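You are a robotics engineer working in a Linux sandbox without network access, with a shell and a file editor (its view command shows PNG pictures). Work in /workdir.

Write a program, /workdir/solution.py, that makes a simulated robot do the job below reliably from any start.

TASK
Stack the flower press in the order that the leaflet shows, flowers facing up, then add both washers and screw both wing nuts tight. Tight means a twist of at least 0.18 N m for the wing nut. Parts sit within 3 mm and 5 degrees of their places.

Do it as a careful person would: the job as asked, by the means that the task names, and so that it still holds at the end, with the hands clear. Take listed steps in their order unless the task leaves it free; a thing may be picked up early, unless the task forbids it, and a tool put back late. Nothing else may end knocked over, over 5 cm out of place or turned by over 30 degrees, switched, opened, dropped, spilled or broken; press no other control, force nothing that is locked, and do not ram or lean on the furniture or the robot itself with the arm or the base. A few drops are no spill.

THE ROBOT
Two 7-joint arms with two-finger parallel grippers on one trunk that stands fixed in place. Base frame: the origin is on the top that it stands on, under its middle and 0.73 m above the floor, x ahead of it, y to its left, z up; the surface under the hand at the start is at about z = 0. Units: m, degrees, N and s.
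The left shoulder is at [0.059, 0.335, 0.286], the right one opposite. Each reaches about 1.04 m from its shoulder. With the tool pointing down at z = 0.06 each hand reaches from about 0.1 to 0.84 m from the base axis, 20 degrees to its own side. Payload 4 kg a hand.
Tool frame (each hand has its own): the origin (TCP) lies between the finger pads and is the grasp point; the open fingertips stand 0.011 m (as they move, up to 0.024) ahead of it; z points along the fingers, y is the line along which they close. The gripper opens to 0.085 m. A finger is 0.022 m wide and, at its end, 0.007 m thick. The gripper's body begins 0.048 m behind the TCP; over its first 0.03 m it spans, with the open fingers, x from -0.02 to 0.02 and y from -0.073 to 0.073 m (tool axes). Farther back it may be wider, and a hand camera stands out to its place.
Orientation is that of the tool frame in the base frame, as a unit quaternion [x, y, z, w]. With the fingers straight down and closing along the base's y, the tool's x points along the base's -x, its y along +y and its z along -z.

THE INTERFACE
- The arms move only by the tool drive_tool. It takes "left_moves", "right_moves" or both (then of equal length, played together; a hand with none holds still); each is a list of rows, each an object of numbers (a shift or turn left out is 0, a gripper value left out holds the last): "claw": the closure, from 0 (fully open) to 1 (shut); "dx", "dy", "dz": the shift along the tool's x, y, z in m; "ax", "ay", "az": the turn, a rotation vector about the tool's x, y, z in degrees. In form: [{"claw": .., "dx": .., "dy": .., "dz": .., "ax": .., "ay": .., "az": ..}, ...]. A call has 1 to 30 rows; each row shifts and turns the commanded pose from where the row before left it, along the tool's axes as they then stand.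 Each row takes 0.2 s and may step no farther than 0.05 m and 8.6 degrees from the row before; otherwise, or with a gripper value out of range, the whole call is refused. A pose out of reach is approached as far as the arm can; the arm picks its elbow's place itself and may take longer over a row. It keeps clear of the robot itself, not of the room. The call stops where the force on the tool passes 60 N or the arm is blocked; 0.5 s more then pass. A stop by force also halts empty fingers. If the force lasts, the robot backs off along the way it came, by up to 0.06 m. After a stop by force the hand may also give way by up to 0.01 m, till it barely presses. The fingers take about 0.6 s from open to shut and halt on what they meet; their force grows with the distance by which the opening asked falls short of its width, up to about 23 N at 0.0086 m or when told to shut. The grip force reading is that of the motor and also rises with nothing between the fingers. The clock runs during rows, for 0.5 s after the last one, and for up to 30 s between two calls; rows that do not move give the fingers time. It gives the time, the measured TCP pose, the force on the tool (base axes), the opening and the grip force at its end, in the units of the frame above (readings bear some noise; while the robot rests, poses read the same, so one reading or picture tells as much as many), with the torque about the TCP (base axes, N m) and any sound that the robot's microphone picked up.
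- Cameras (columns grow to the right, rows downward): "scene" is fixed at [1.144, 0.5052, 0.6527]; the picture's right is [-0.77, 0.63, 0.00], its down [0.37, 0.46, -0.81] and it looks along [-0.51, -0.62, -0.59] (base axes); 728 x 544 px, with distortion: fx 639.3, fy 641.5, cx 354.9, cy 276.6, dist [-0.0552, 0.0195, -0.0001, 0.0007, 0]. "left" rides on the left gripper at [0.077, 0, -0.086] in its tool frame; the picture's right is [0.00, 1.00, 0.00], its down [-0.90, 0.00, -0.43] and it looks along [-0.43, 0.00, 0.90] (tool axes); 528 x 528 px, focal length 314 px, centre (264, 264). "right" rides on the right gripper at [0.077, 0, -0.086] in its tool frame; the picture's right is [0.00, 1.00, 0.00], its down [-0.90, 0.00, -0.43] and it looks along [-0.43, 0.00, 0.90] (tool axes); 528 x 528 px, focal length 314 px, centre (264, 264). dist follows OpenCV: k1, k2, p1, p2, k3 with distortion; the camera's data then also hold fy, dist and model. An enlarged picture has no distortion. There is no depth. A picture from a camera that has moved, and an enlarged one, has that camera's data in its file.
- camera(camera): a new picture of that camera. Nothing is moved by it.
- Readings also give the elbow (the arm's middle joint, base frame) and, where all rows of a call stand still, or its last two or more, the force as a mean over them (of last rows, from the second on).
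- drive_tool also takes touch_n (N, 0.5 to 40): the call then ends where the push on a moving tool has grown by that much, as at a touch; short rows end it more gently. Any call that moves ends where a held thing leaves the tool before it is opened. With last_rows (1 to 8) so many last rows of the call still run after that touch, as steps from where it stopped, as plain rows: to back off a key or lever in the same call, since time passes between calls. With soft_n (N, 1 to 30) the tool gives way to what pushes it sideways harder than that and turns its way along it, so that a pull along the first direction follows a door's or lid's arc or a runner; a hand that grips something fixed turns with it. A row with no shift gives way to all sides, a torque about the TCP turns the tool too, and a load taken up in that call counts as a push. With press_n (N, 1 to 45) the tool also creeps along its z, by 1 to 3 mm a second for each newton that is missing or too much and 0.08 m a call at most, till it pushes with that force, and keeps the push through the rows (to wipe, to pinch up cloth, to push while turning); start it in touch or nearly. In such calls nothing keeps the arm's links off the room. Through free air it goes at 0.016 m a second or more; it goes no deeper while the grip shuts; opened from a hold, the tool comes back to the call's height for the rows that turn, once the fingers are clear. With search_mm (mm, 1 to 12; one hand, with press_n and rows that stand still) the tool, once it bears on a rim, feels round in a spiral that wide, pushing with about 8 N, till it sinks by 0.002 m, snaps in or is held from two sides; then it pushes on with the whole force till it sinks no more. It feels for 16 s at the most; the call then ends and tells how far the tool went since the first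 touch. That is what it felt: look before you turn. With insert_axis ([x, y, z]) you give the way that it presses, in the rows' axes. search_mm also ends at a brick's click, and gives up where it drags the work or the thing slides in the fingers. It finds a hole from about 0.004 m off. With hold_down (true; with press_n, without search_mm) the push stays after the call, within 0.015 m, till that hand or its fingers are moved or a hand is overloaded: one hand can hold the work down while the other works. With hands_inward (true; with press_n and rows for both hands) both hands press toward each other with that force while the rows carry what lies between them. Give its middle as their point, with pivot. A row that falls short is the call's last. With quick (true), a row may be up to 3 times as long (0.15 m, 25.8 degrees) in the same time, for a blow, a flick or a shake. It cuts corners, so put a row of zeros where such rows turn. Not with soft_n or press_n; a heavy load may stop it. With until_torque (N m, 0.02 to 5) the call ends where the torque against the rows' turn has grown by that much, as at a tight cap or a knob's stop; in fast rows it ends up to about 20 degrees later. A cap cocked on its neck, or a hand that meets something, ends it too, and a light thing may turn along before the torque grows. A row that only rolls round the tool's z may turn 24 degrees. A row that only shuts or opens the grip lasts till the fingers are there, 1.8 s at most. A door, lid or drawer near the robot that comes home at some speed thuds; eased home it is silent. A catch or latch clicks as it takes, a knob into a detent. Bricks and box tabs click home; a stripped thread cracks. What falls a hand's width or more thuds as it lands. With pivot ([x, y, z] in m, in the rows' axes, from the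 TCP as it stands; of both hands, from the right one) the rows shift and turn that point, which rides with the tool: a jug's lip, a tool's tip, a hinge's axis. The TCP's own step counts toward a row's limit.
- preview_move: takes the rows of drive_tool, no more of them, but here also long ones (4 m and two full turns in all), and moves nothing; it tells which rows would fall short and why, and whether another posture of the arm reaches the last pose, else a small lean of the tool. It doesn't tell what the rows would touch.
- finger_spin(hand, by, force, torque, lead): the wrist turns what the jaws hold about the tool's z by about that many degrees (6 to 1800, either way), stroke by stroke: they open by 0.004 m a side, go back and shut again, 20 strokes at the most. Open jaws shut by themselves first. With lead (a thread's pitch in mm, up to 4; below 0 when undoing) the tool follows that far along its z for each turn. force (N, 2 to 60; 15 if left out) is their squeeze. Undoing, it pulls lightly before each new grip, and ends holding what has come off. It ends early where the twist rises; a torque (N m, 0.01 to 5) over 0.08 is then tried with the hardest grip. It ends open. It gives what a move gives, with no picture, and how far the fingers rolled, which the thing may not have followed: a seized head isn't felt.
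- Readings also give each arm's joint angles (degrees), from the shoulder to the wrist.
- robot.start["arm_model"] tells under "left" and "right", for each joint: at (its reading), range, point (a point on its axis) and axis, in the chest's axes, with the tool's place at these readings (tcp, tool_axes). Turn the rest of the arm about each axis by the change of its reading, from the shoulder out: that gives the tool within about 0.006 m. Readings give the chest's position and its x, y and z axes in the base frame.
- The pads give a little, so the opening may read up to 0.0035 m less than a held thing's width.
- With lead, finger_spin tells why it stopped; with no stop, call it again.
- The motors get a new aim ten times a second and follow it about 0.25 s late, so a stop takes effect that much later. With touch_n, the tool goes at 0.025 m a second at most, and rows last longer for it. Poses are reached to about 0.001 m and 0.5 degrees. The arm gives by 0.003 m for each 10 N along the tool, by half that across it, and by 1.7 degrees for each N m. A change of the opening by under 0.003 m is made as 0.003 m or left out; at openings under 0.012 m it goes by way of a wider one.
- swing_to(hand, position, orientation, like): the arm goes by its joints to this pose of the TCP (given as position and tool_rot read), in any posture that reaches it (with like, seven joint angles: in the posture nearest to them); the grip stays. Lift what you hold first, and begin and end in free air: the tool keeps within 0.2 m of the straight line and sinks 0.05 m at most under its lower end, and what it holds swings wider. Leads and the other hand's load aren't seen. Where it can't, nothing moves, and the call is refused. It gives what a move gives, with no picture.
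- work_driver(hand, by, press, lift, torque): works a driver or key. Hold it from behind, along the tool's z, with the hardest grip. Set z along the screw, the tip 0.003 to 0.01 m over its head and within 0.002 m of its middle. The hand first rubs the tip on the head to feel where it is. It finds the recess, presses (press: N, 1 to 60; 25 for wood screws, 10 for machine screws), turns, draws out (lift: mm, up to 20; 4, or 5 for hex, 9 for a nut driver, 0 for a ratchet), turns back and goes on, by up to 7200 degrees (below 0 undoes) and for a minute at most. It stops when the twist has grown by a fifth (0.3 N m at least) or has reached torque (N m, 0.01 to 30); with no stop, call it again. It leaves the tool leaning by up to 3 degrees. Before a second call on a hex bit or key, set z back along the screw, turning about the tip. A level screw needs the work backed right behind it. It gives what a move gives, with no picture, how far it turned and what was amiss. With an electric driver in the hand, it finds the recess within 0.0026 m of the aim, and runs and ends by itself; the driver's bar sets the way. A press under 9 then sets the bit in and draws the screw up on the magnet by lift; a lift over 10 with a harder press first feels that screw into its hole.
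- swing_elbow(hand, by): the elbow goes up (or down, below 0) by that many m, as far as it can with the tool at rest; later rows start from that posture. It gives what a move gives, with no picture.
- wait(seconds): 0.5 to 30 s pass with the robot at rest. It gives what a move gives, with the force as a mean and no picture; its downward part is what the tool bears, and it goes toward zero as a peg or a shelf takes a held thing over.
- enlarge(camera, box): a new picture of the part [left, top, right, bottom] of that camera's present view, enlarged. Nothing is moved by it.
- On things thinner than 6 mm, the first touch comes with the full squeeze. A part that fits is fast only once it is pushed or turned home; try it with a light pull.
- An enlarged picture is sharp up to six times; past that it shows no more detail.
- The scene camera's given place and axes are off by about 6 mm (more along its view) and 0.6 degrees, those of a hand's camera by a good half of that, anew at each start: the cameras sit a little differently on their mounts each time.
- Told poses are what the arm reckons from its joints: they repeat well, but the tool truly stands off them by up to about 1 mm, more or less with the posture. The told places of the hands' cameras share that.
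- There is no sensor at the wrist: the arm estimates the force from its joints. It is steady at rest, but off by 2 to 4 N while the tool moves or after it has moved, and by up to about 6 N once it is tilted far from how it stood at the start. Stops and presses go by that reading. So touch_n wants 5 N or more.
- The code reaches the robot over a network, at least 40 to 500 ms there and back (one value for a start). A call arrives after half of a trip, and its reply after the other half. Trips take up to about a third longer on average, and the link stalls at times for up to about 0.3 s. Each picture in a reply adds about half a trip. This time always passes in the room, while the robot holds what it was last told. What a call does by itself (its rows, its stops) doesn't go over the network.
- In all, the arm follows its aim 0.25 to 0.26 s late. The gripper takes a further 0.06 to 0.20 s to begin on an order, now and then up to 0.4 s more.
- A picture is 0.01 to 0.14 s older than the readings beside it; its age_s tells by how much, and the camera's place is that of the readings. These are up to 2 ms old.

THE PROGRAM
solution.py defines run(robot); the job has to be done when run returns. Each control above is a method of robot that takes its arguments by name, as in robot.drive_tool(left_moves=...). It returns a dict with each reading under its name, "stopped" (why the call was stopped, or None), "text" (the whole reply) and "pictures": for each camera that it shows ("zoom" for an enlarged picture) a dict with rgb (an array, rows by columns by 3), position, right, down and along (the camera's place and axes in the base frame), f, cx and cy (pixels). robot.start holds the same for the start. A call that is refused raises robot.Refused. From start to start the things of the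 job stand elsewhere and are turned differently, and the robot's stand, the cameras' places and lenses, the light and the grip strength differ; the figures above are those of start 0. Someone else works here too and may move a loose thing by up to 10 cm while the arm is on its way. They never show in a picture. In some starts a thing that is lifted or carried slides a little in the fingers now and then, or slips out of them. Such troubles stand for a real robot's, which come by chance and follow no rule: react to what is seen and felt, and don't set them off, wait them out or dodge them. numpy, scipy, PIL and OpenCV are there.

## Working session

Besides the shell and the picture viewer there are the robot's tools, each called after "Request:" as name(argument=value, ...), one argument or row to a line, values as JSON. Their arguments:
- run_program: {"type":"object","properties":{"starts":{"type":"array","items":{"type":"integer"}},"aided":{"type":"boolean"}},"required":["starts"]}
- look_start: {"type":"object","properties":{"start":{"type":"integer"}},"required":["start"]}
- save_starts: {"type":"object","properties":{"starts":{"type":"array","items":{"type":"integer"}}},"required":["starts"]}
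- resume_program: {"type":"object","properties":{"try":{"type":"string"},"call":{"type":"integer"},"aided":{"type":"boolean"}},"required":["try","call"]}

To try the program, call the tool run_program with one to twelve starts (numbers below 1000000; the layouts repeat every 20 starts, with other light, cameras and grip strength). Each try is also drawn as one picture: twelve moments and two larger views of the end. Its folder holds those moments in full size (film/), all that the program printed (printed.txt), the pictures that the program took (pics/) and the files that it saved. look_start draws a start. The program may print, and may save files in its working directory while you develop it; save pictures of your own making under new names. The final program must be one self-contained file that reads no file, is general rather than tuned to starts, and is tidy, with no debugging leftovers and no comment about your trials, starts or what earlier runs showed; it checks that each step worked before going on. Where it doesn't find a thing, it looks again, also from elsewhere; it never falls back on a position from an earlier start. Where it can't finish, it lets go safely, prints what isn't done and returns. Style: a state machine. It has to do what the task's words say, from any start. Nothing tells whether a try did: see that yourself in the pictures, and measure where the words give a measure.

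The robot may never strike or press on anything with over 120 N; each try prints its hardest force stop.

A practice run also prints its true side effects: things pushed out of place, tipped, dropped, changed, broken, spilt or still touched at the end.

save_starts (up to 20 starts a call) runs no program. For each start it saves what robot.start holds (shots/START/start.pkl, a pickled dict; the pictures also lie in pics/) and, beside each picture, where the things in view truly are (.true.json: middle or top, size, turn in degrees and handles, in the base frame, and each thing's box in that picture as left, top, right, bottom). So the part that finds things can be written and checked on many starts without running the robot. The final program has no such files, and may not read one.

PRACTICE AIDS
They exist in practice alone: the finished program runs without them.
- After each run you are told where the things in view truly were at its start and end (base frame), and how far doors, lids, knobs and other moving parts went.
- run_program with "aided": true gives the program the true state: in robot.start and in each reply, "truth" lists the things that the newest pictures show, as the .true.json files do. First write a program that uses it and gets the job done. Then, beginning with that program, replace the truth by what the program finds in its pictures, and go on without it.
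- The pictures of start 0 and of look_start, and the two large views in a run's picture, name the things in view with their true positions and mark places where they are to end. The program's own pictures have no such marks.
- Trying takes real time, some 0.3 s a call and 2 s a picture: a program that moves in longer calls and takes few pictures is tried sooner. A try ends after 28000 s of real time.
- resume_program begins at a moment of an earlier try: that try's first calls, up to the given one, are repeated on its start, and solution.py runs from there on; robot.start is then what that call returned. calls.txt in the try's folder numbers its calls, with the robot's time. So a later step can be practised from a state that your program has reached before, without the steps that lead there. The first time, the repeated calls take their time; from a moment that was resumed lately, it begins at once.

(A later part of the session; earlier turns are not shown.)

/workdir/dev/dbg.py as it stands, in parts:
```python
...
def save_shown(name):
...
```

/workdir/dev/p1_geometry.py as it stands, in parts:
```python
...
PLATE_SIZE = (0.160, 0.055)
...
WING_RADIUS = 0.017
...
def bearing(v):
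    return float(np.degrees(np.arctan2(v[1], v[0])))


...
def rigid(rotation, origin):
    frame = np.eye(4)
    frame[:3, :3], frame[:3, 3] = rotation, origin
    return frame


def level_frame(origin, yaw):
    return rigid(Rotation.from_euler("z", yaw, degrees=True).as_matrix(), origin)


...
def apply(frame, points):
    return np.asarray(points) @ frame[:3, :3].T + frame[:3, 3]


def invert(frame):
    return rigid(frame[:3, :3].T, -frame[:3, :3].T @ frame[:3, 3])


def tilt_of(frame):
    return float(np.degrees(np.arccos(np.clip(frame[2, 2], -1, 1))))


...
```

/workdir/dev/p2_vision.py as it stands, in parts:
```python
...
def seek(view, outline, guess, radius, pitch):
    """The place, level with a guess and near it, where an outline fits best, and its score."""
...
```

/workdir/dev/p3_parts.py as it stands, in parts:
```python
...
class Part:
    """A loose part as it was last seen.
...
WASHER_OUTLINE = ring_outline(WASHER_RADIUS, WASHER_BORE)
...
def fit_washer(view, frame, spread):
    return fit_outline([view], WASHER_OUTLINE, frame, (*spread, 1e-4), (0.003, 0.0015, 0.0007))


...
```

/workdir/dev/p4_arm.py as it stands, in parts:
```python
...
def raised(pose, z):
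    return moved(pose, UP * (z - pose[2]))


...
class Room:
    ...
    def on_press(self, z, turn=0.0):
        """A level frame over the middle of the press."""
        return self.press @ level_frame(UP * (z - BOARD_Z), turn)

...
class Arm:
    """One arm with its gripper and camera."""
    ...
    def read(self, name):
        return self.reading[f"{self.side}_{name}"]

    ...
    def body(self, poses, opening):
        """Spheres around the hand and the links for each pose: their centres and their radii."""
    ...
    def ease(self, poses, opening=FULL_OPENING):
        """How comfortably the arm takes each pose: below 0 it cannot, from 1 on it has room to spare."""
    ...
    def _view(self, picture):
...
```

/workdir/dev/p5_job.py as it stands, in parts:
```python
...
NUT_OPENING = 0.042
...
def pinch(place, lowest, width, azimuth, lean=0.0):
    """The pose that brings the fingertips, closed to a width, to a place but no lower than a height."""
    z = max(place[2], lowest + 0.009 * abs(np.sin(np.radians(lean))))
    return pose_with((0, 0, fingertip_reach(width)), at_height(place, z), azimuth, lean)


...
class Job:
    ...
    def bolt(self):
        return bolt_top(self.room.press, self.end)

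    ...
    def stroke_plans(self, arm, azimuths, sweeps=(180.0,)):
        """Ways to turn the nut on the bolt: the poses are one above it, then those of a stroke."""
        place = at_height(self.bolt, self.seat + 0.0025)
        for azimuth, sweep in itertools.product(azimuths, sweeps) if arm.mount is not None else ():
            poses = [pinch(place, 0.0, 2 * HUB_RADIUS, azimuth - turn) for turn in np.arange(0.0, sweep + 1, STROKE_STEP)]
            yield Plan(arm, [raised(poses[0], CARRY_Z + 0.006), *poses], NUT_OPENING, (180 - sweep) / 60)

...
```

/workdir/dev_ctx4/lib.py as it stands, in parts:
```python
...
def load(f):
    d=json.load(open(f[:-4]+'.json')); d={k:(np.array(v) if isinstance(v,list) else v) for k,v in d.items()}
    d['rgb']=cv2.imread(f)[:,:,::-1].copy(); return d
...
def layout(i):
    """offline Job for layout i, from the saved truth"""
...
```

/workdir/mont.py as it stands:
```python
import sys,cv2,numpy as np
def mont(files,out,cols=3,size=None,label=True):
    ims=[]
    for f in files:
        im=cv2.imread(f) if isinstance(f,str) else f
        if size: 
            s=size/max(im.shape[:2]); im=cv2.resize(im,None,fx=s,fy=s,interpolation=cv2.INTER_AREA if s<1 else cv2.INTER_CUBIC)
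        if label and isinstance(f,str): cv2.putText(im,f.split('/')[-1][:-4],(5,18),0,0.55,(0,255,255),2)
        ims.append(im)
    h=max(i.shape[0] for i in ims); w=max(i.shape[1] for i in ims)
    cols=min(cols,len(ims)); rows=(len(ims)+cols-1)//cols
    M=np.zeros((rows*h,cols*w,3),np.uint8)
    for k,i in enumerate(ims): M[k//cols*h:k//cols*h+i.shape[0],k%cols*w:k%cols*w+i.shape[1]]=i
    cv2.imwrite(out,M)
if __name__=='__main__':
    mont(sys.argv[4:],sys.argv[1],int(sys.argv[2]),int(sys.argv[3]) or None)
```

```bash
cd /workdir && P=runs/022_start1/pics; python mont.py v/a.png 3 480 $P/340_zoom.png $P/345_zoom.png $P/348_zoom.png $P/354_zoom.png $P/623_left.png $P/634_left.png $P/625_left.png $P/638_left.png $P/544_zoom.png
```

```text
(no output)
```

View /workdir/v/a.png

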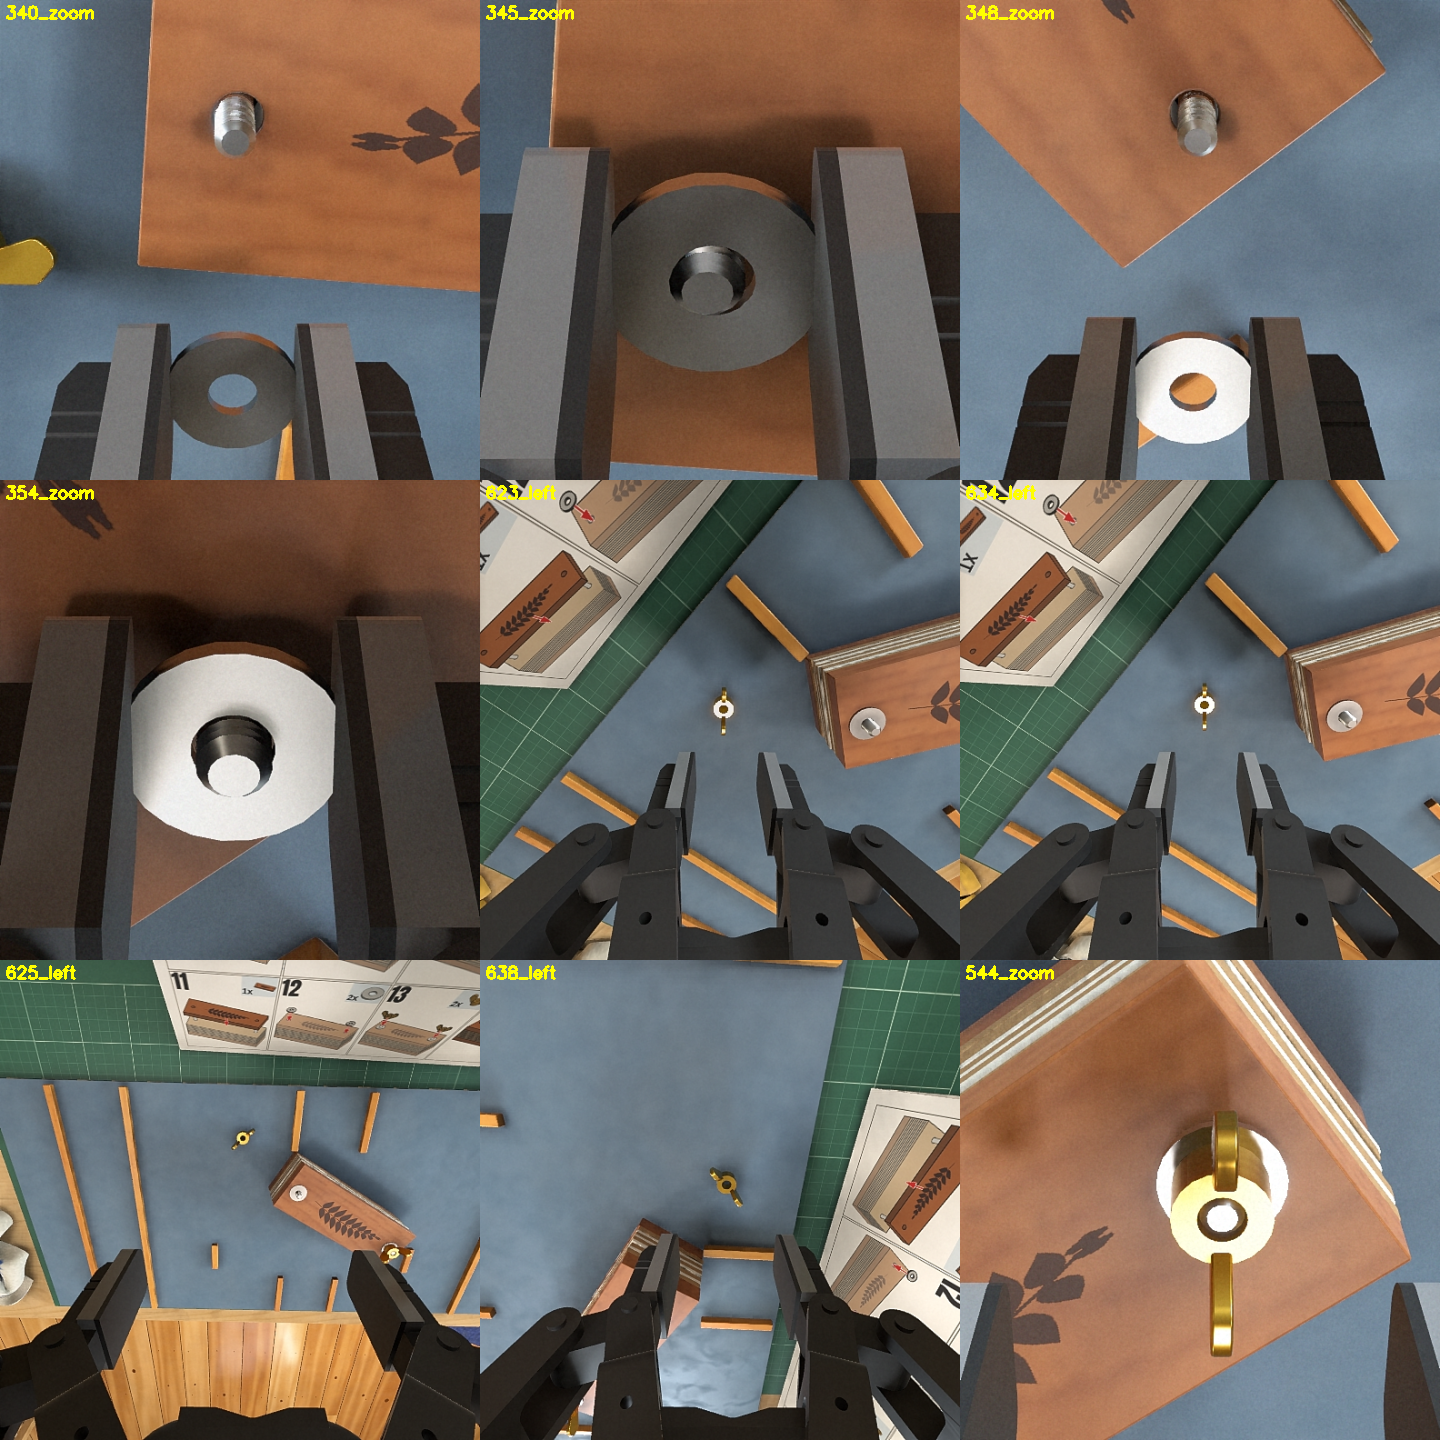

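```bash
cd /workdir && cat > /tmp/hold.py <<'E'
exec(open('dev/lib.py').read())
def note(*a): pass
def clearance(a,pa,oa,b,pb,ob):
    ca,ra=a.body(np.atleast_2d(pa),oa); cb,rb=b.body(np.atleast_2d(pb),ob)
    d=np.linalg.norm(ca[:,:,None]-cb[0][None,None],axis=-1)-ra[None,:,None]-rb[None,None]
    return d.min((1,2))
for i in range(20):
    job=layout(i); room=job.room
    for a in job.arms: a.mount=np.eye(4)
    room.stack_top=0.064; room.post_radius, room.post_top = WING_RADIUS, 0.085
    print(i,room.press[:2,3].round(3),round(bearing(room.press[:3,0])))
    for k in (12,13):
        job.done=k; end=job.end; out=[]
        lid=Part('lid',room.on_press(room.stack_top))
        for w,h in (job.arms,job.arms[::-1]):
            strokes=[p for p in job.stroke_plans(w,range(0,360,15))]
            se=np.array([w.ease(p.poses,p.opening).min() for p in strokes])
            best=(-9,)
            for side,lean in itertools.product((0,180),range(-40,50,5)):
                g=pinch(apply(lid.frame,(-end*0.066,0,-0.009)),room.stack_top-0.0105,PLATE_SIZE[1],lid.yaw+side,lean)
                e=h.ease([g,raised(g,0.125)],0.07).min()
                if e<0: continue
                cl=np.array([clearance(w,p.poses,NUT_OPENING,h,g,0.055).min() for p in strokes])
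                m=np.minimum(np.minimum(se,e),cl/0.04)
                n=int((m>0.3).sum())
                if (n,m.max())>best[:2] if len(best)>1 else True: best=(n,round(m.max(),2),'in' if (side==0)==(end>0) else 'out',lean,round(e,2),round(cl.min(),3),round(cl.max(),3),int((se>0.3).sum()))
            out.append('%s works %s'%(w.side[0],tuple(x.item() if hasattr(x,'item') else x for x in best)))
        print('    end',end,job.bolt[:2].round(2),' | '.join(out))
E
python /tmp/hold.py
```

```text
0 [ 0.627 -0.17 ] -98
    end 1 [ 0.62 -0.24] l works (0, -3.19, 'out', 45, 0.43, -0.067, -0.067, 0) | r works (8, 1.31, 'out', -40, 1.43, 0.051, 0.085, 8)
    end -1 [ 0.64 -0.1 ] l works (0, -0.8, 'in', 45, 1.31, 0.029, 0.068, 0) | r works (0, -1.68, 'out', 45, 0.43, -0.067, -0.067, 9)
1 [0.548 0.053] 135
    end 1 [0.5 0.1] l works (9, 0.69, 'out', -30, 0.69, 0.031, 0.067, 9) | r works (0, -2.32, 'out', 25, 0.0, -0.093, -0.093, 8)
    end -1 [0.59 0.01] l works (0, 0.22, 'out', -30, 1.24, 0.009, 0.009, 9) | r works (0, 0.05, 'in', 15, 0.23, -0.044, 0.002, 9)
2 [ 0.417 -0.176] -165
    end 1 [ 0.35 -0.19] l works (0, -0.21, 'out', -20, 0.87, -0.008, -0.008, 9) | r works (0, 0.07, 'out', -15, 0.4, 0.001, 0.037, 8)
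    end -1 [ 0.48 -0.16] l works (3, 0.35, 'out', -5, 0.35, -0.016, 0.016, 9) | r works (7, 0.66, 'out', -10, 0.95, -0.008, 0.026, 8)
3 [ 0.625 -0.15 ] 90
    end 1 [ 0.62 -0.08] l works (0, -0.08, 'out', -5, 0.94, -0.016, 0.016, 0) | r works (0, -1.68, 'out', 45, 0.43, -0.067, -0.067, 9)
    end -1 [ 0.62 -0.22] l works (0, -2.88, 'out', -30, 0.16, -0.1, -0.1, 0) | r works (8, 1.22, 'out', -40, 1.22, 0.051, 0.085, 8)
4 [0.467 0.013] 131
    end 1 [0.42 0.06] l works (9, 1.34, 'out', -40, 1.43, 0.051, 0.086, 9) | r works (0, -2.08, 'out', -5, 0.94, -0.083, -0.083, 9)
    end -1 [ 0.51 -0.04] l works (8, 0.3, 'out', -30, 1.1, 0.012, 0.012, 8) | r works (0, -0.02, 'in', 15, 0.02, -0.041, 0.001, 9)
5 [ 0.485 -0.034] -3
    end 1 [ 0.55 -0.04] l works (9, 1.0, 'out', -25, 1.0, 0.021, 0.057, 9) | r works (9, 1.07, 'out', -35, 1.13, 0.041, 0.077, 9)
    end -1 [ 0.42 -0.03] l works (1, 0.33, 'out', -15, 0.41, 0.001, 0.013, 9) | r works (0, 0.09, 'out', -15, 0.38, 0.001, 0.003, 9)
6 [0.442 0.018] 135
    end 1 [0.4  0.06] l works (9, 0.45, 'out', -25, 0.45, 0.021, 0.057, 9) | r works (0, -1.89, 'out', -5, 0.94, -0.076, -0.076, 9)
    end -1 [ 0.49 -0.03] l works (8, 0.39, 'out', -30, 0.39, 0.017, 0.017, 8) | r works (0, -0.29, 'in', 10, 0.36, -0.039, -0.012, 8)
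7 [ 0.483 -0.055] 155
    end 1 [ 0.42 -0.03] l works (9, 0.39, 'out', -25, 0.39, 0.021, 0.057, 9) | r works (0, -1.45, 'out', -10, 0.53, -0.058, -0.058, 9)
    end -1 [ 0.54 -0.08] l works (9, 1.33, 'out', -35, 1.33, 0.041, 0.065, 9) | r works (9, 0.54, 'out', -30, 0.54, 0.031, 0.067, 9)
8 [0.522 0.017] 145
    end 1 [0.47 0.05] l works (8, 0.82, 'out', -30, 0.82, 0.031, 0.067, 8) | r works (0, -1.68, 'out', 45, 0.23, -0.067, -0.067, 9)
    end -1 [ 0.58 -0.02] l works (9, 0.52, 'out', -30, 1.24, 0.021, 0.021, 9) | r works (0, 0.25, 'out', -15, 0.25, 0.001, 0.037, 9)
9 [0.522 0.049] -23
    end 1 [0.58 0.02] l works (9, 1.11, 'out', -25, 1.16, 0.021, 0.044, 9) | r works (5, 0.34, 'out', -15, 0.34, 0.001, 0.037, 9)
    end -1 [0.46 0.07] l works (0, 0.24, 'out', -20, 0.24, 0.011, 0.047, 8) | r works (0, -1.68, 'out', 45, 0.43, -0.067, -0.067, 9)
10 [ 0.506 -0.02 ] -62
    end 1 [ 0.54 -0.08] l works (0, -0.22, 'out', -40, 0.12, -0.009, -0.009, 9) | r works (0, -0.06, 'in', 15, 0.35, -0.043, 0.002, 9)
    end -1 [0.48 0.04] l works (8, 0.83, 'out', -30, 0.84, 0.031, 0.067, 8) | r works (0, -2.32, 'out', 25, 0.12, -0.093, -0.093, 8)
11 [ 0.477 -0.018] 135
    end 1 [0.43 0.03] l works (9, 0.64, 'out', -30, 0.64, 0.031, 0.067, 9) | r works (0, -2.32, 'out', -5, 0.94, -0.093, -0.093, 9)
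    end -1 [ 0.52 -0.06] l works (0, 0.24, 'out', -35, 0.84, 0.009, 0.009, 8) | r works (0, 0.05, 'in', 15, 0.19, -0.044, 0.002, 9)
12 [0.477 0.053] 135
    end 1 [0.43 0.1 ] l works (8, 1.0, 'out', -35, 1.0, 0.041, 0.076, 8) | r works (0, -1.96, 'out', -5, 0.94, -0.078, -0.078, 9)
    end -1 [0.52 0.01] l works (9, 0.4, 'out', -25, 0.71, 0.016, 0.016, 9) | r works (0, -0.29, 'in', 10, 0.36, -0.039, -0.012, 9)
13 [ 0.442 -0.053] 135
    end 1 [ 0.4  -0.01] l works (9, 0.56, 'out', -25, 0.65, 0.021, 0.057, 9) | r works (0, -1.68, 'out', 45, 0.29, -0.067, -0.067, 9)
    end -1 [ 0.49 -0.1 ] l works (9, 0.37, 'out', -35, 0.66, 0.015, 0.015, 9) | r works (0, 0.23, 'out', -15, 0.23, 0.001, 0.037, 9)
14 [ 0.477 -0.018] 135
    end 1 [0.43 0.03] l works (9, 0.63, 'out', -30, 0.63, 0.031, 0.067, 9) | r works (0, -2.32, 'out', -5, 0.94, -0.093, -0.093, 9)
    end -1 [ 0.52 -0.06] l works (0, 0.24, 'in', 35, 0.85, 0.005, 0.01, 8) | r works (0, 0.05, 'in', 15, 0.19, -0.044, 0.002, 9)
15 [0.513 0.088] 135
    end 1 [0.47 0.13] l works (9, 0.81, 'out', -30, 0.97, 0.031, 0.067, 9) | r works (0, -2.04, 'out', -5, 0.94, -0.082, -0.082, 9)
    end -1 [0.56 0.04] l works (9, 0.47, 'out', -25, 1.16, 0.019, 0.019, 9) | r works (0, 0.01, 'in', 15, 0.01, -0.044, 0.002, 9)
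16 [0.407 0.053] 135
    end 1 [0.36 0.1 ] l works (9, 0.81, 'out', -30, 0.9, 0.031, 0.067, 9) | r works (0, -1.33, 'out', -15, 1.02, -0.053, -0.053, 8)
    end -1 [0.45 0.01] l works (9, 0.32, 'out', -25, 0.89, 0.013, 0.013, 9) | r works (0, 0.06, 'out', -10, 0.06, -0.008, 0.026, 9)
17 [0.461 0.025] -66
    end 1 [ 0.49 -0.04] l works (0, 0.03, 'in', 35, 0.03, 0.006, 0.006, 8) | r works (0, 0.08, 'out', -15, 0.08, 0.001, 0.037, 8)
    end -1 [0.43 0.09] l works (8, 0.99, 'out', -35, 0.99, 0.041, 0.076, 8) | r works (0, -2.2, 'out', -25, 0.3, -0.088, -0.088, 9)
18 [ 0.511 -0.064] 46
    end 1 [ 0.56 -0.02] l works (0, 0.04, 'in', 15, 0.06, -0.043, 0.002, 9) | r works (9, 0.39, 'out', -30, 0.86, 0.015, 0.015, 9)
    end -1 [ 0.47 -0.11] l works (0, -2.13, 'out', -5, 0.94, -0.085, -0.085, 9) | r works (9, 1.15, 'out', -40, 1.15, 0.051, 0.086, 9)
19 [ 0.407 -0.018] 135
    end 1 [0.36 0.03] l works (8, 0.7, 'out', -30, 0.7, 0.031, 0.067, 8) | r works (0, -1.68, 'out', 45, 0.16, -0.067, -0.067, 8)
    end -1 [ 0.45 -0.06] l works (9, 0.5, 'out', -30, 0.78, 0.02, 0.02, 9) | r works (2, 0.38, 'out', -10, 0.38, -0.008, 0.026, 8)
```

```bash
cd /workdir && cat > /tmp/hold2.py <<'E'
exec(open('dev/lib.py').read())
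def note(*a): pass
for i in range(20):
    job=layout(i); room=job.room
    for a in job.arms: a.mount=np.eye(4)
    room.stack_top=0.064; room.post_radius, room.post_top = WING_RADIUS, 0.085
    print(i,room.press[:2,3].round(3),round(bearing(room.press[:3,0])))
    for k in (12,13):
        job.done=k; end=job.end; out=[]
        for w,h in (job.arms,job.arms[::-1]):
            strokes=[p for p in job.stroke_plans(w,range(0,360,20))]
            se=np.array([w.ease(p.poses,p.opening).min() for p in strokes])
            strokes=[p for p,s in zip(strokes,se) if s>0.3]
            if not strokes: out.append('%s -'%w.side[0]); continue
            ca,ra=w.body(np.vstack([p.poses[::2] for p in strokes]),NUT_OPENING)
            ca=ca.reshape(-1,3); ra=np.tile(ra,len(ca)//len(ra))
            G=np.array([pinch(apply(room.on_press(0.064),(-end*x,0,0)),0.064,0.0,az,lean) for x in (0.03,0.0) for az in range(0,360,15) for lean in range(-40,65,10)])
            e=np.minimum(h.ease(G,0.0),h.ease(G+(0,0,0.04,0,0),0.0)); G=G[e>0.2]; e=e[e>0.2]
            cb,rb=h.body(G,0.0)
            cl=np.array([(np.linalg.norm(ca[:,None]-c[None],axis=-1)-ra[:,None]-rb).min() for c in cb])
            m=np.minimum(e,cl/0.04); b=m.argmax()
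            out.append('%s works m %.2f cl %.3f e %.2f az %.0f lean %.0f'%(w.side[0],m[b],cl[b],e[b],G[b,3],G[b,4]))
        print('    end',end,job.bolt[:2].round(2),' | '.join(out))
E
python /tmp/hold2.py
```

```text
0 [ 0.627 -0.17 ] -98
    end 1 [ 0.62 -0.24] l - | r works m 0.43 cl 0.017 e 0.67 az 90 lean -40
    end -1 [ 0.64 -0.1 ] l - | r works m 0.22 cl 0.009 e 0.73 az 195 lean -40
1 [0.548 0.053] 135
    end 1 [0.5 0.1] l works m 0.40 cl 0.016 e 0.61 az 315 lean -40 | r works m -0.37 cl -0.015 e 0.56 az 225 lean 50
    end -1 [0.59 0.01] l works m 0.67 cl 0.040 e 0.67 az 180 lean -40 | r works m 0.33 cl 0.013 e 0.50 az 165 lean -40
2 [ 0.417 -0.176] -165
    end 1 [ 0.35 -0.19] l works m 0.33 cl 0.013 e 0.43 az 345 lean -40 | r works m 0.38 cl 0.015 e 0.52 az 30 lean -40
    end -1 [ 0.48 -0.16] l works m 0.16 cl 0.007 e 0.21 az 150 lean -40 | r works m 0.24 cl 0.010 e 0.72 az 195 lean -30
3 [ 0.625 -0.15 ] 90
    end 1 [ 0.62 -0.08] l - | r works m -0.04 cl -0.002 e 1.15 az 195 lean -40
    end -1 [ 0.62 -0.22] l - | r works m 0.41 cl 0.016 e 0.67 az 75 lean -40
4 [0.467 0.013] 131
    end 1 [0.42 0.06] l works m 0.40 cl 0.016 e 0.67 az 315 lean -40 | r works m -0.02 cl -0.001 e 0.31 az 15 lean -40
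    end -1 [ 0.51 -0.04] l works m 0.67 cl 0.035 e 0.67 az 150 lean -40 | r works m 0.25 cl 0.011 e 0.25 az 165 lean -40
5 [ 0.485 -0.034] -3
    end 1 [ 0.55 -0.04] l works m 0.45 cl 0.018 e 0.67 az 150 lean -40 | r works m 0.63 cl 0.025 e 0.67 az 180 lean -40
    end -1 [ 0.42 -0.03] l works m 0.22 cl 0.009 e 0.36 az 315 lean -40 | r works m 0.27 cl 0.011 e 0.53 az 30 lean -40
6 [0.442 0.018] 135
    end 1 [0.4  0.06] l works m 0.38 cl 0.015 e 0.48 az 300 lean -40 | r works m 0.04 cl 0.002 e 0.28 az 210 lean 60
    end -1 [ 0.49 -0.03] l works m 0.67 cl 0.027 e 0.67 az 180 lean -40 | r works m 0.31 cl 0.012 e 0.40 az 255 lean 60
7 [ 0.483 -0.055] 155
    end 1 [ 0.42 -0.03] l works m 0.35 cl 0.014 e 0.44 az 315 lean -40 | r works m 0.14 cl 0.005 e 0.83 az 225 lean 60
    end -1 [ 0.54 -0.08] l works m 0.67 cl 0.036 e 0.67 az 150 lean -40 | r works m 0.41 cl 0.016 e 0.54 az 150 lean -40
8 [0.522 0.017] 145
    end 1 [0.47 0.05] l works m 0.40 cl 0.016 e 0.67 az 315 lean -40 | r works m -0.01 cl -0.001 e 0.46 az 225 lean 60
    end -1 [ 0.58 -0.02] l works m 0.75 cl 0.030 e 1.05 az 165 lean -30 | r works m 0.38 cl 0.015 e 0.50 az 165 lean -40
9 [0.522 0.049] -23
    end 1 [0.58 0.02] l works m 0.67 cl 0.027 e 1.05 az 150 lean -30 | r works m 0.38 cl 0.016 e 0.38 az 165 lean -40
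    end -1 [0.46 0.07] l works m 0.35 cl 0.014 e 0.67 az 315 lean -40 | r works m 0.17 cl 0.007 e 0.33 az 225 lean 60
10 [ 0.506 -0.02 ] -62
    end 1 [ 0.54 -0.08] l works m 0.67 cl 0.038 e 0.67 az 165 lean -40 | r works m 0.33 cl 0.013 e 0.45 az 150 lean -40
    end -1 [0.48 0.04] l works m 0.41 cl 0.016 e 0.67 az 300 lean -40 | r works m -0.02 cl -0.001 e 0.40 az 60 lean 50
11 [ 0.477 -0.018] 135
    end 1 [0.43 0.03] l works m 0.40 cl 0.016 e 0.49 az 315 lean -40 | r works m -0.16 cl -0.007 e 0.30 az 210 lean 50
    end -1 [ 0.52 -0.06] l works m 0.67 cl 0.027 e 0.67 az 180 lean -40 | r works m 0.33 cl 0.013 e 0.57 az 165 lean -40
12 [0.477 0.053] 135
    end 1 [0.43 0.1 ] l works m 0.40 cl 0.016 e 0.67 az 315 lean -40 | r works m -0.13 cl -0.005 e 0.30 az 15 lean -40
    end -1 [0.52 0.01] l works m 0.67 cl 0.027 e 0.67 az 180 lean -40 | r works m 0.31 cl 0.012 e 0.40 az 255 lean 60
13 [ 0.442 -0.053] 135
    end 1 [ 0.4  -0.01] l works m 0.38 cl 0.016 e 0.38 az 315 lean -40 | r works m -0.16 cl -0.007 e 0.65 az 210 lean 50
    end -1 [ 0.49 -0.1 ] l works m 0.67 cl 0.040 e 0.67 az 150 lean -40 | r works m 0.37 cl 0.015 e 0.37 az 150 lean -40
14 [ 0.477 -0.018] 135
    end 1 [0.43 0.03] l works m 0.40 cl 0.016 e 0.49 az 315 lean -40 | r works m -0.16 cl -0.007 e 0.29 az 210 lean 50
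    end -1 [ 0.52 -0.06] l works m 0.67 cl 0.027 e 0.67 az 180 lean -40 | r works m 0.33 cl 0.013 e 0.57 az 165 lean -40
15 [0.513 0.088] 135
    end 1 [0.47 0.13] l works m 0.40 cl 0.016 e 0.67 az 315 lean -40 | r works m -0.23 cl -0.009 e 0.62 az 30 lean -40
    end -1 [0.56 0.04] l works m 0.73 cl 0.029 e 1.05 az 165 lean -30 | r works m 0.31 cl 0.013 e 0.31 az 105 lean -40
16 [0.407 0.053] 135
    end 1 [0.36 0.1 ] l works m 0.40 cl 0.016 e 0.67 az 315 lean -40 | r works m 0.04 cl 0.002 e 0.68 az 210 lean 60
    end -1 [0.45 0.01] l works m 0.67 cl 0.027 e 0.67 az 180 lean -40 | r works m 0.17 cl 0.007 e 0.39 az 90 lean -40
17 [0.461 0.025] -66
    end 1 [ 0.49 -0.04] l works m 0.70 cl 0.034 e 0.70 az 165 lean -40 | r works m 0.36 cl 0.014 e 0.54 az 90 lean -40
    end -1 [0.43 0.09] l works m 0.40 cl 0.016 e 0.67 az 300 lean -40 | r works m -0.15 cl -0.006 e 0.69 az 30 lean 50
18 [ 0.511 -0.064] 46
    end 1 [ 0.56 -0.02] l works m 0.32 cl 0.013 e 0.36 az 105 lean 60 | r works m 0.73 cl 0.029 e 1.05 az 195 lean -30
    end -1 [ 0.47 -0.11] l works m -0.24 cl -0.009 e 0.57 az 330 lean -40 | r works m 0.40 cl 0.016 e 0.67 az 45 lean -40
19 [ 0.407 -0.018] 135
    end 1 [0.36 0.03] l works m 0.40 cl 0.016 e 0.57 az 315 lean -40 | r works m 0.04 cl 0.002 e 0.64 az 210 lean 60
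    end -1 [ 0.45 -0.06] l works m 0.67 cl 0.027 e 0.67 az 180 lean -40 | r works m 0.26 cl 0.013 e 0.26 az 165 lean -40
```

```bash
cd /workdir; ls runs/022_start1/pics | grep -E '^(340|544)'; ls runs/022_start1/*.pkl; cat > /tmp/w.py <<'E'
exec(open('dev/lib.py').read())
st,arms,room,lens,act=pickle.load(open('runs/022_start1/job341.pkl','rb'))
R=arms[1]; P='runs/022_start1/pics/'
def hv(name,opening,arm=R):
    a=Arm.__new__(Arm); a.__dict__.update(arm); a.reading={a.side+'_gripper_width':opening}
    return a._view(load(P+name+'.png'))
ims=[]
for n in ('340','345','348','354','372','380'):
    z=hv(n+'_zoom',0.0179)
    g=level_frame(apply(z.tool,(0,0,0.019)),bearing(z.tool[:3,0]))
    place,sc=seek(z,WASHER_OUTLINE,g[:3,3],0.006,0.00015)
    f,s=fit_washer(z,rigid(g[:3,:3],place),(0.003,0.001,0.003,0.05,0.15)); save_shown('/tmp/x%s.png'%n); ims.append('/tmp/x%s.png'%n)
    print(n,(apply(invert(z.tool),f[:3,3])*1000).round(2),round(tilt_of(f),1),s,'tool z',z.tool[2,3].round(4), 'fixed',(apply(invert(z.tool),place)*1000).round(2))
mont(ims,'v/a.png',3,500)
E
python /tmp/w.py
```

```text
340_zoom.json
340_zoom.png
544_zoom.json
544_zoom.png
runs/022_start1/job119.pkl
runs/022_start1/job141.pkl
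runs/022_start1/job162.pkl
runs/022_start1/job182.pkl
runs/022_start1/job203.pkl
runs/022_start1/job225.pkl
runs/022_start1/job262.pkl
runs/022_start1/job284.pkl
runs/022_start1/job317.pkl
runs/022_start1/job341.pkl
runs/022_start1/job508.pkl
runs/022_start1/job71.pkl
runs/022_start1/job95.pkl
340 [-0.36 -0.04 19.4 ] 0.3 0.9166666666666666 tool z 0.115 fixed [-0.08 -0.02 19.  ]
345 [ 0.3  -0.03 16.97] 1.8 1.0 tool z 0.0907 fixed [-1.19 -0.03 18.99]
348 [-0.71  0.   18.35] 0.4 1.0 tool z 0.1154 fixed [-1.16  0.02 18.99]
354 [-0.19 -0.01 17.63] 0.7 0.8833333333333333 tool z 0.089 fixed [-1.18 -0.01 19.  ]
372 [ 1.35  0.01 17.05] 1.3 0.95 tool z 0.1162 fixed [-0.09 -0.01 18.98]
380 [ 0.18  0.01 18.66] 4.7 0.9166666666666666 tool z 0.0885 fixed [ 0.19  0.03 19.03]
```

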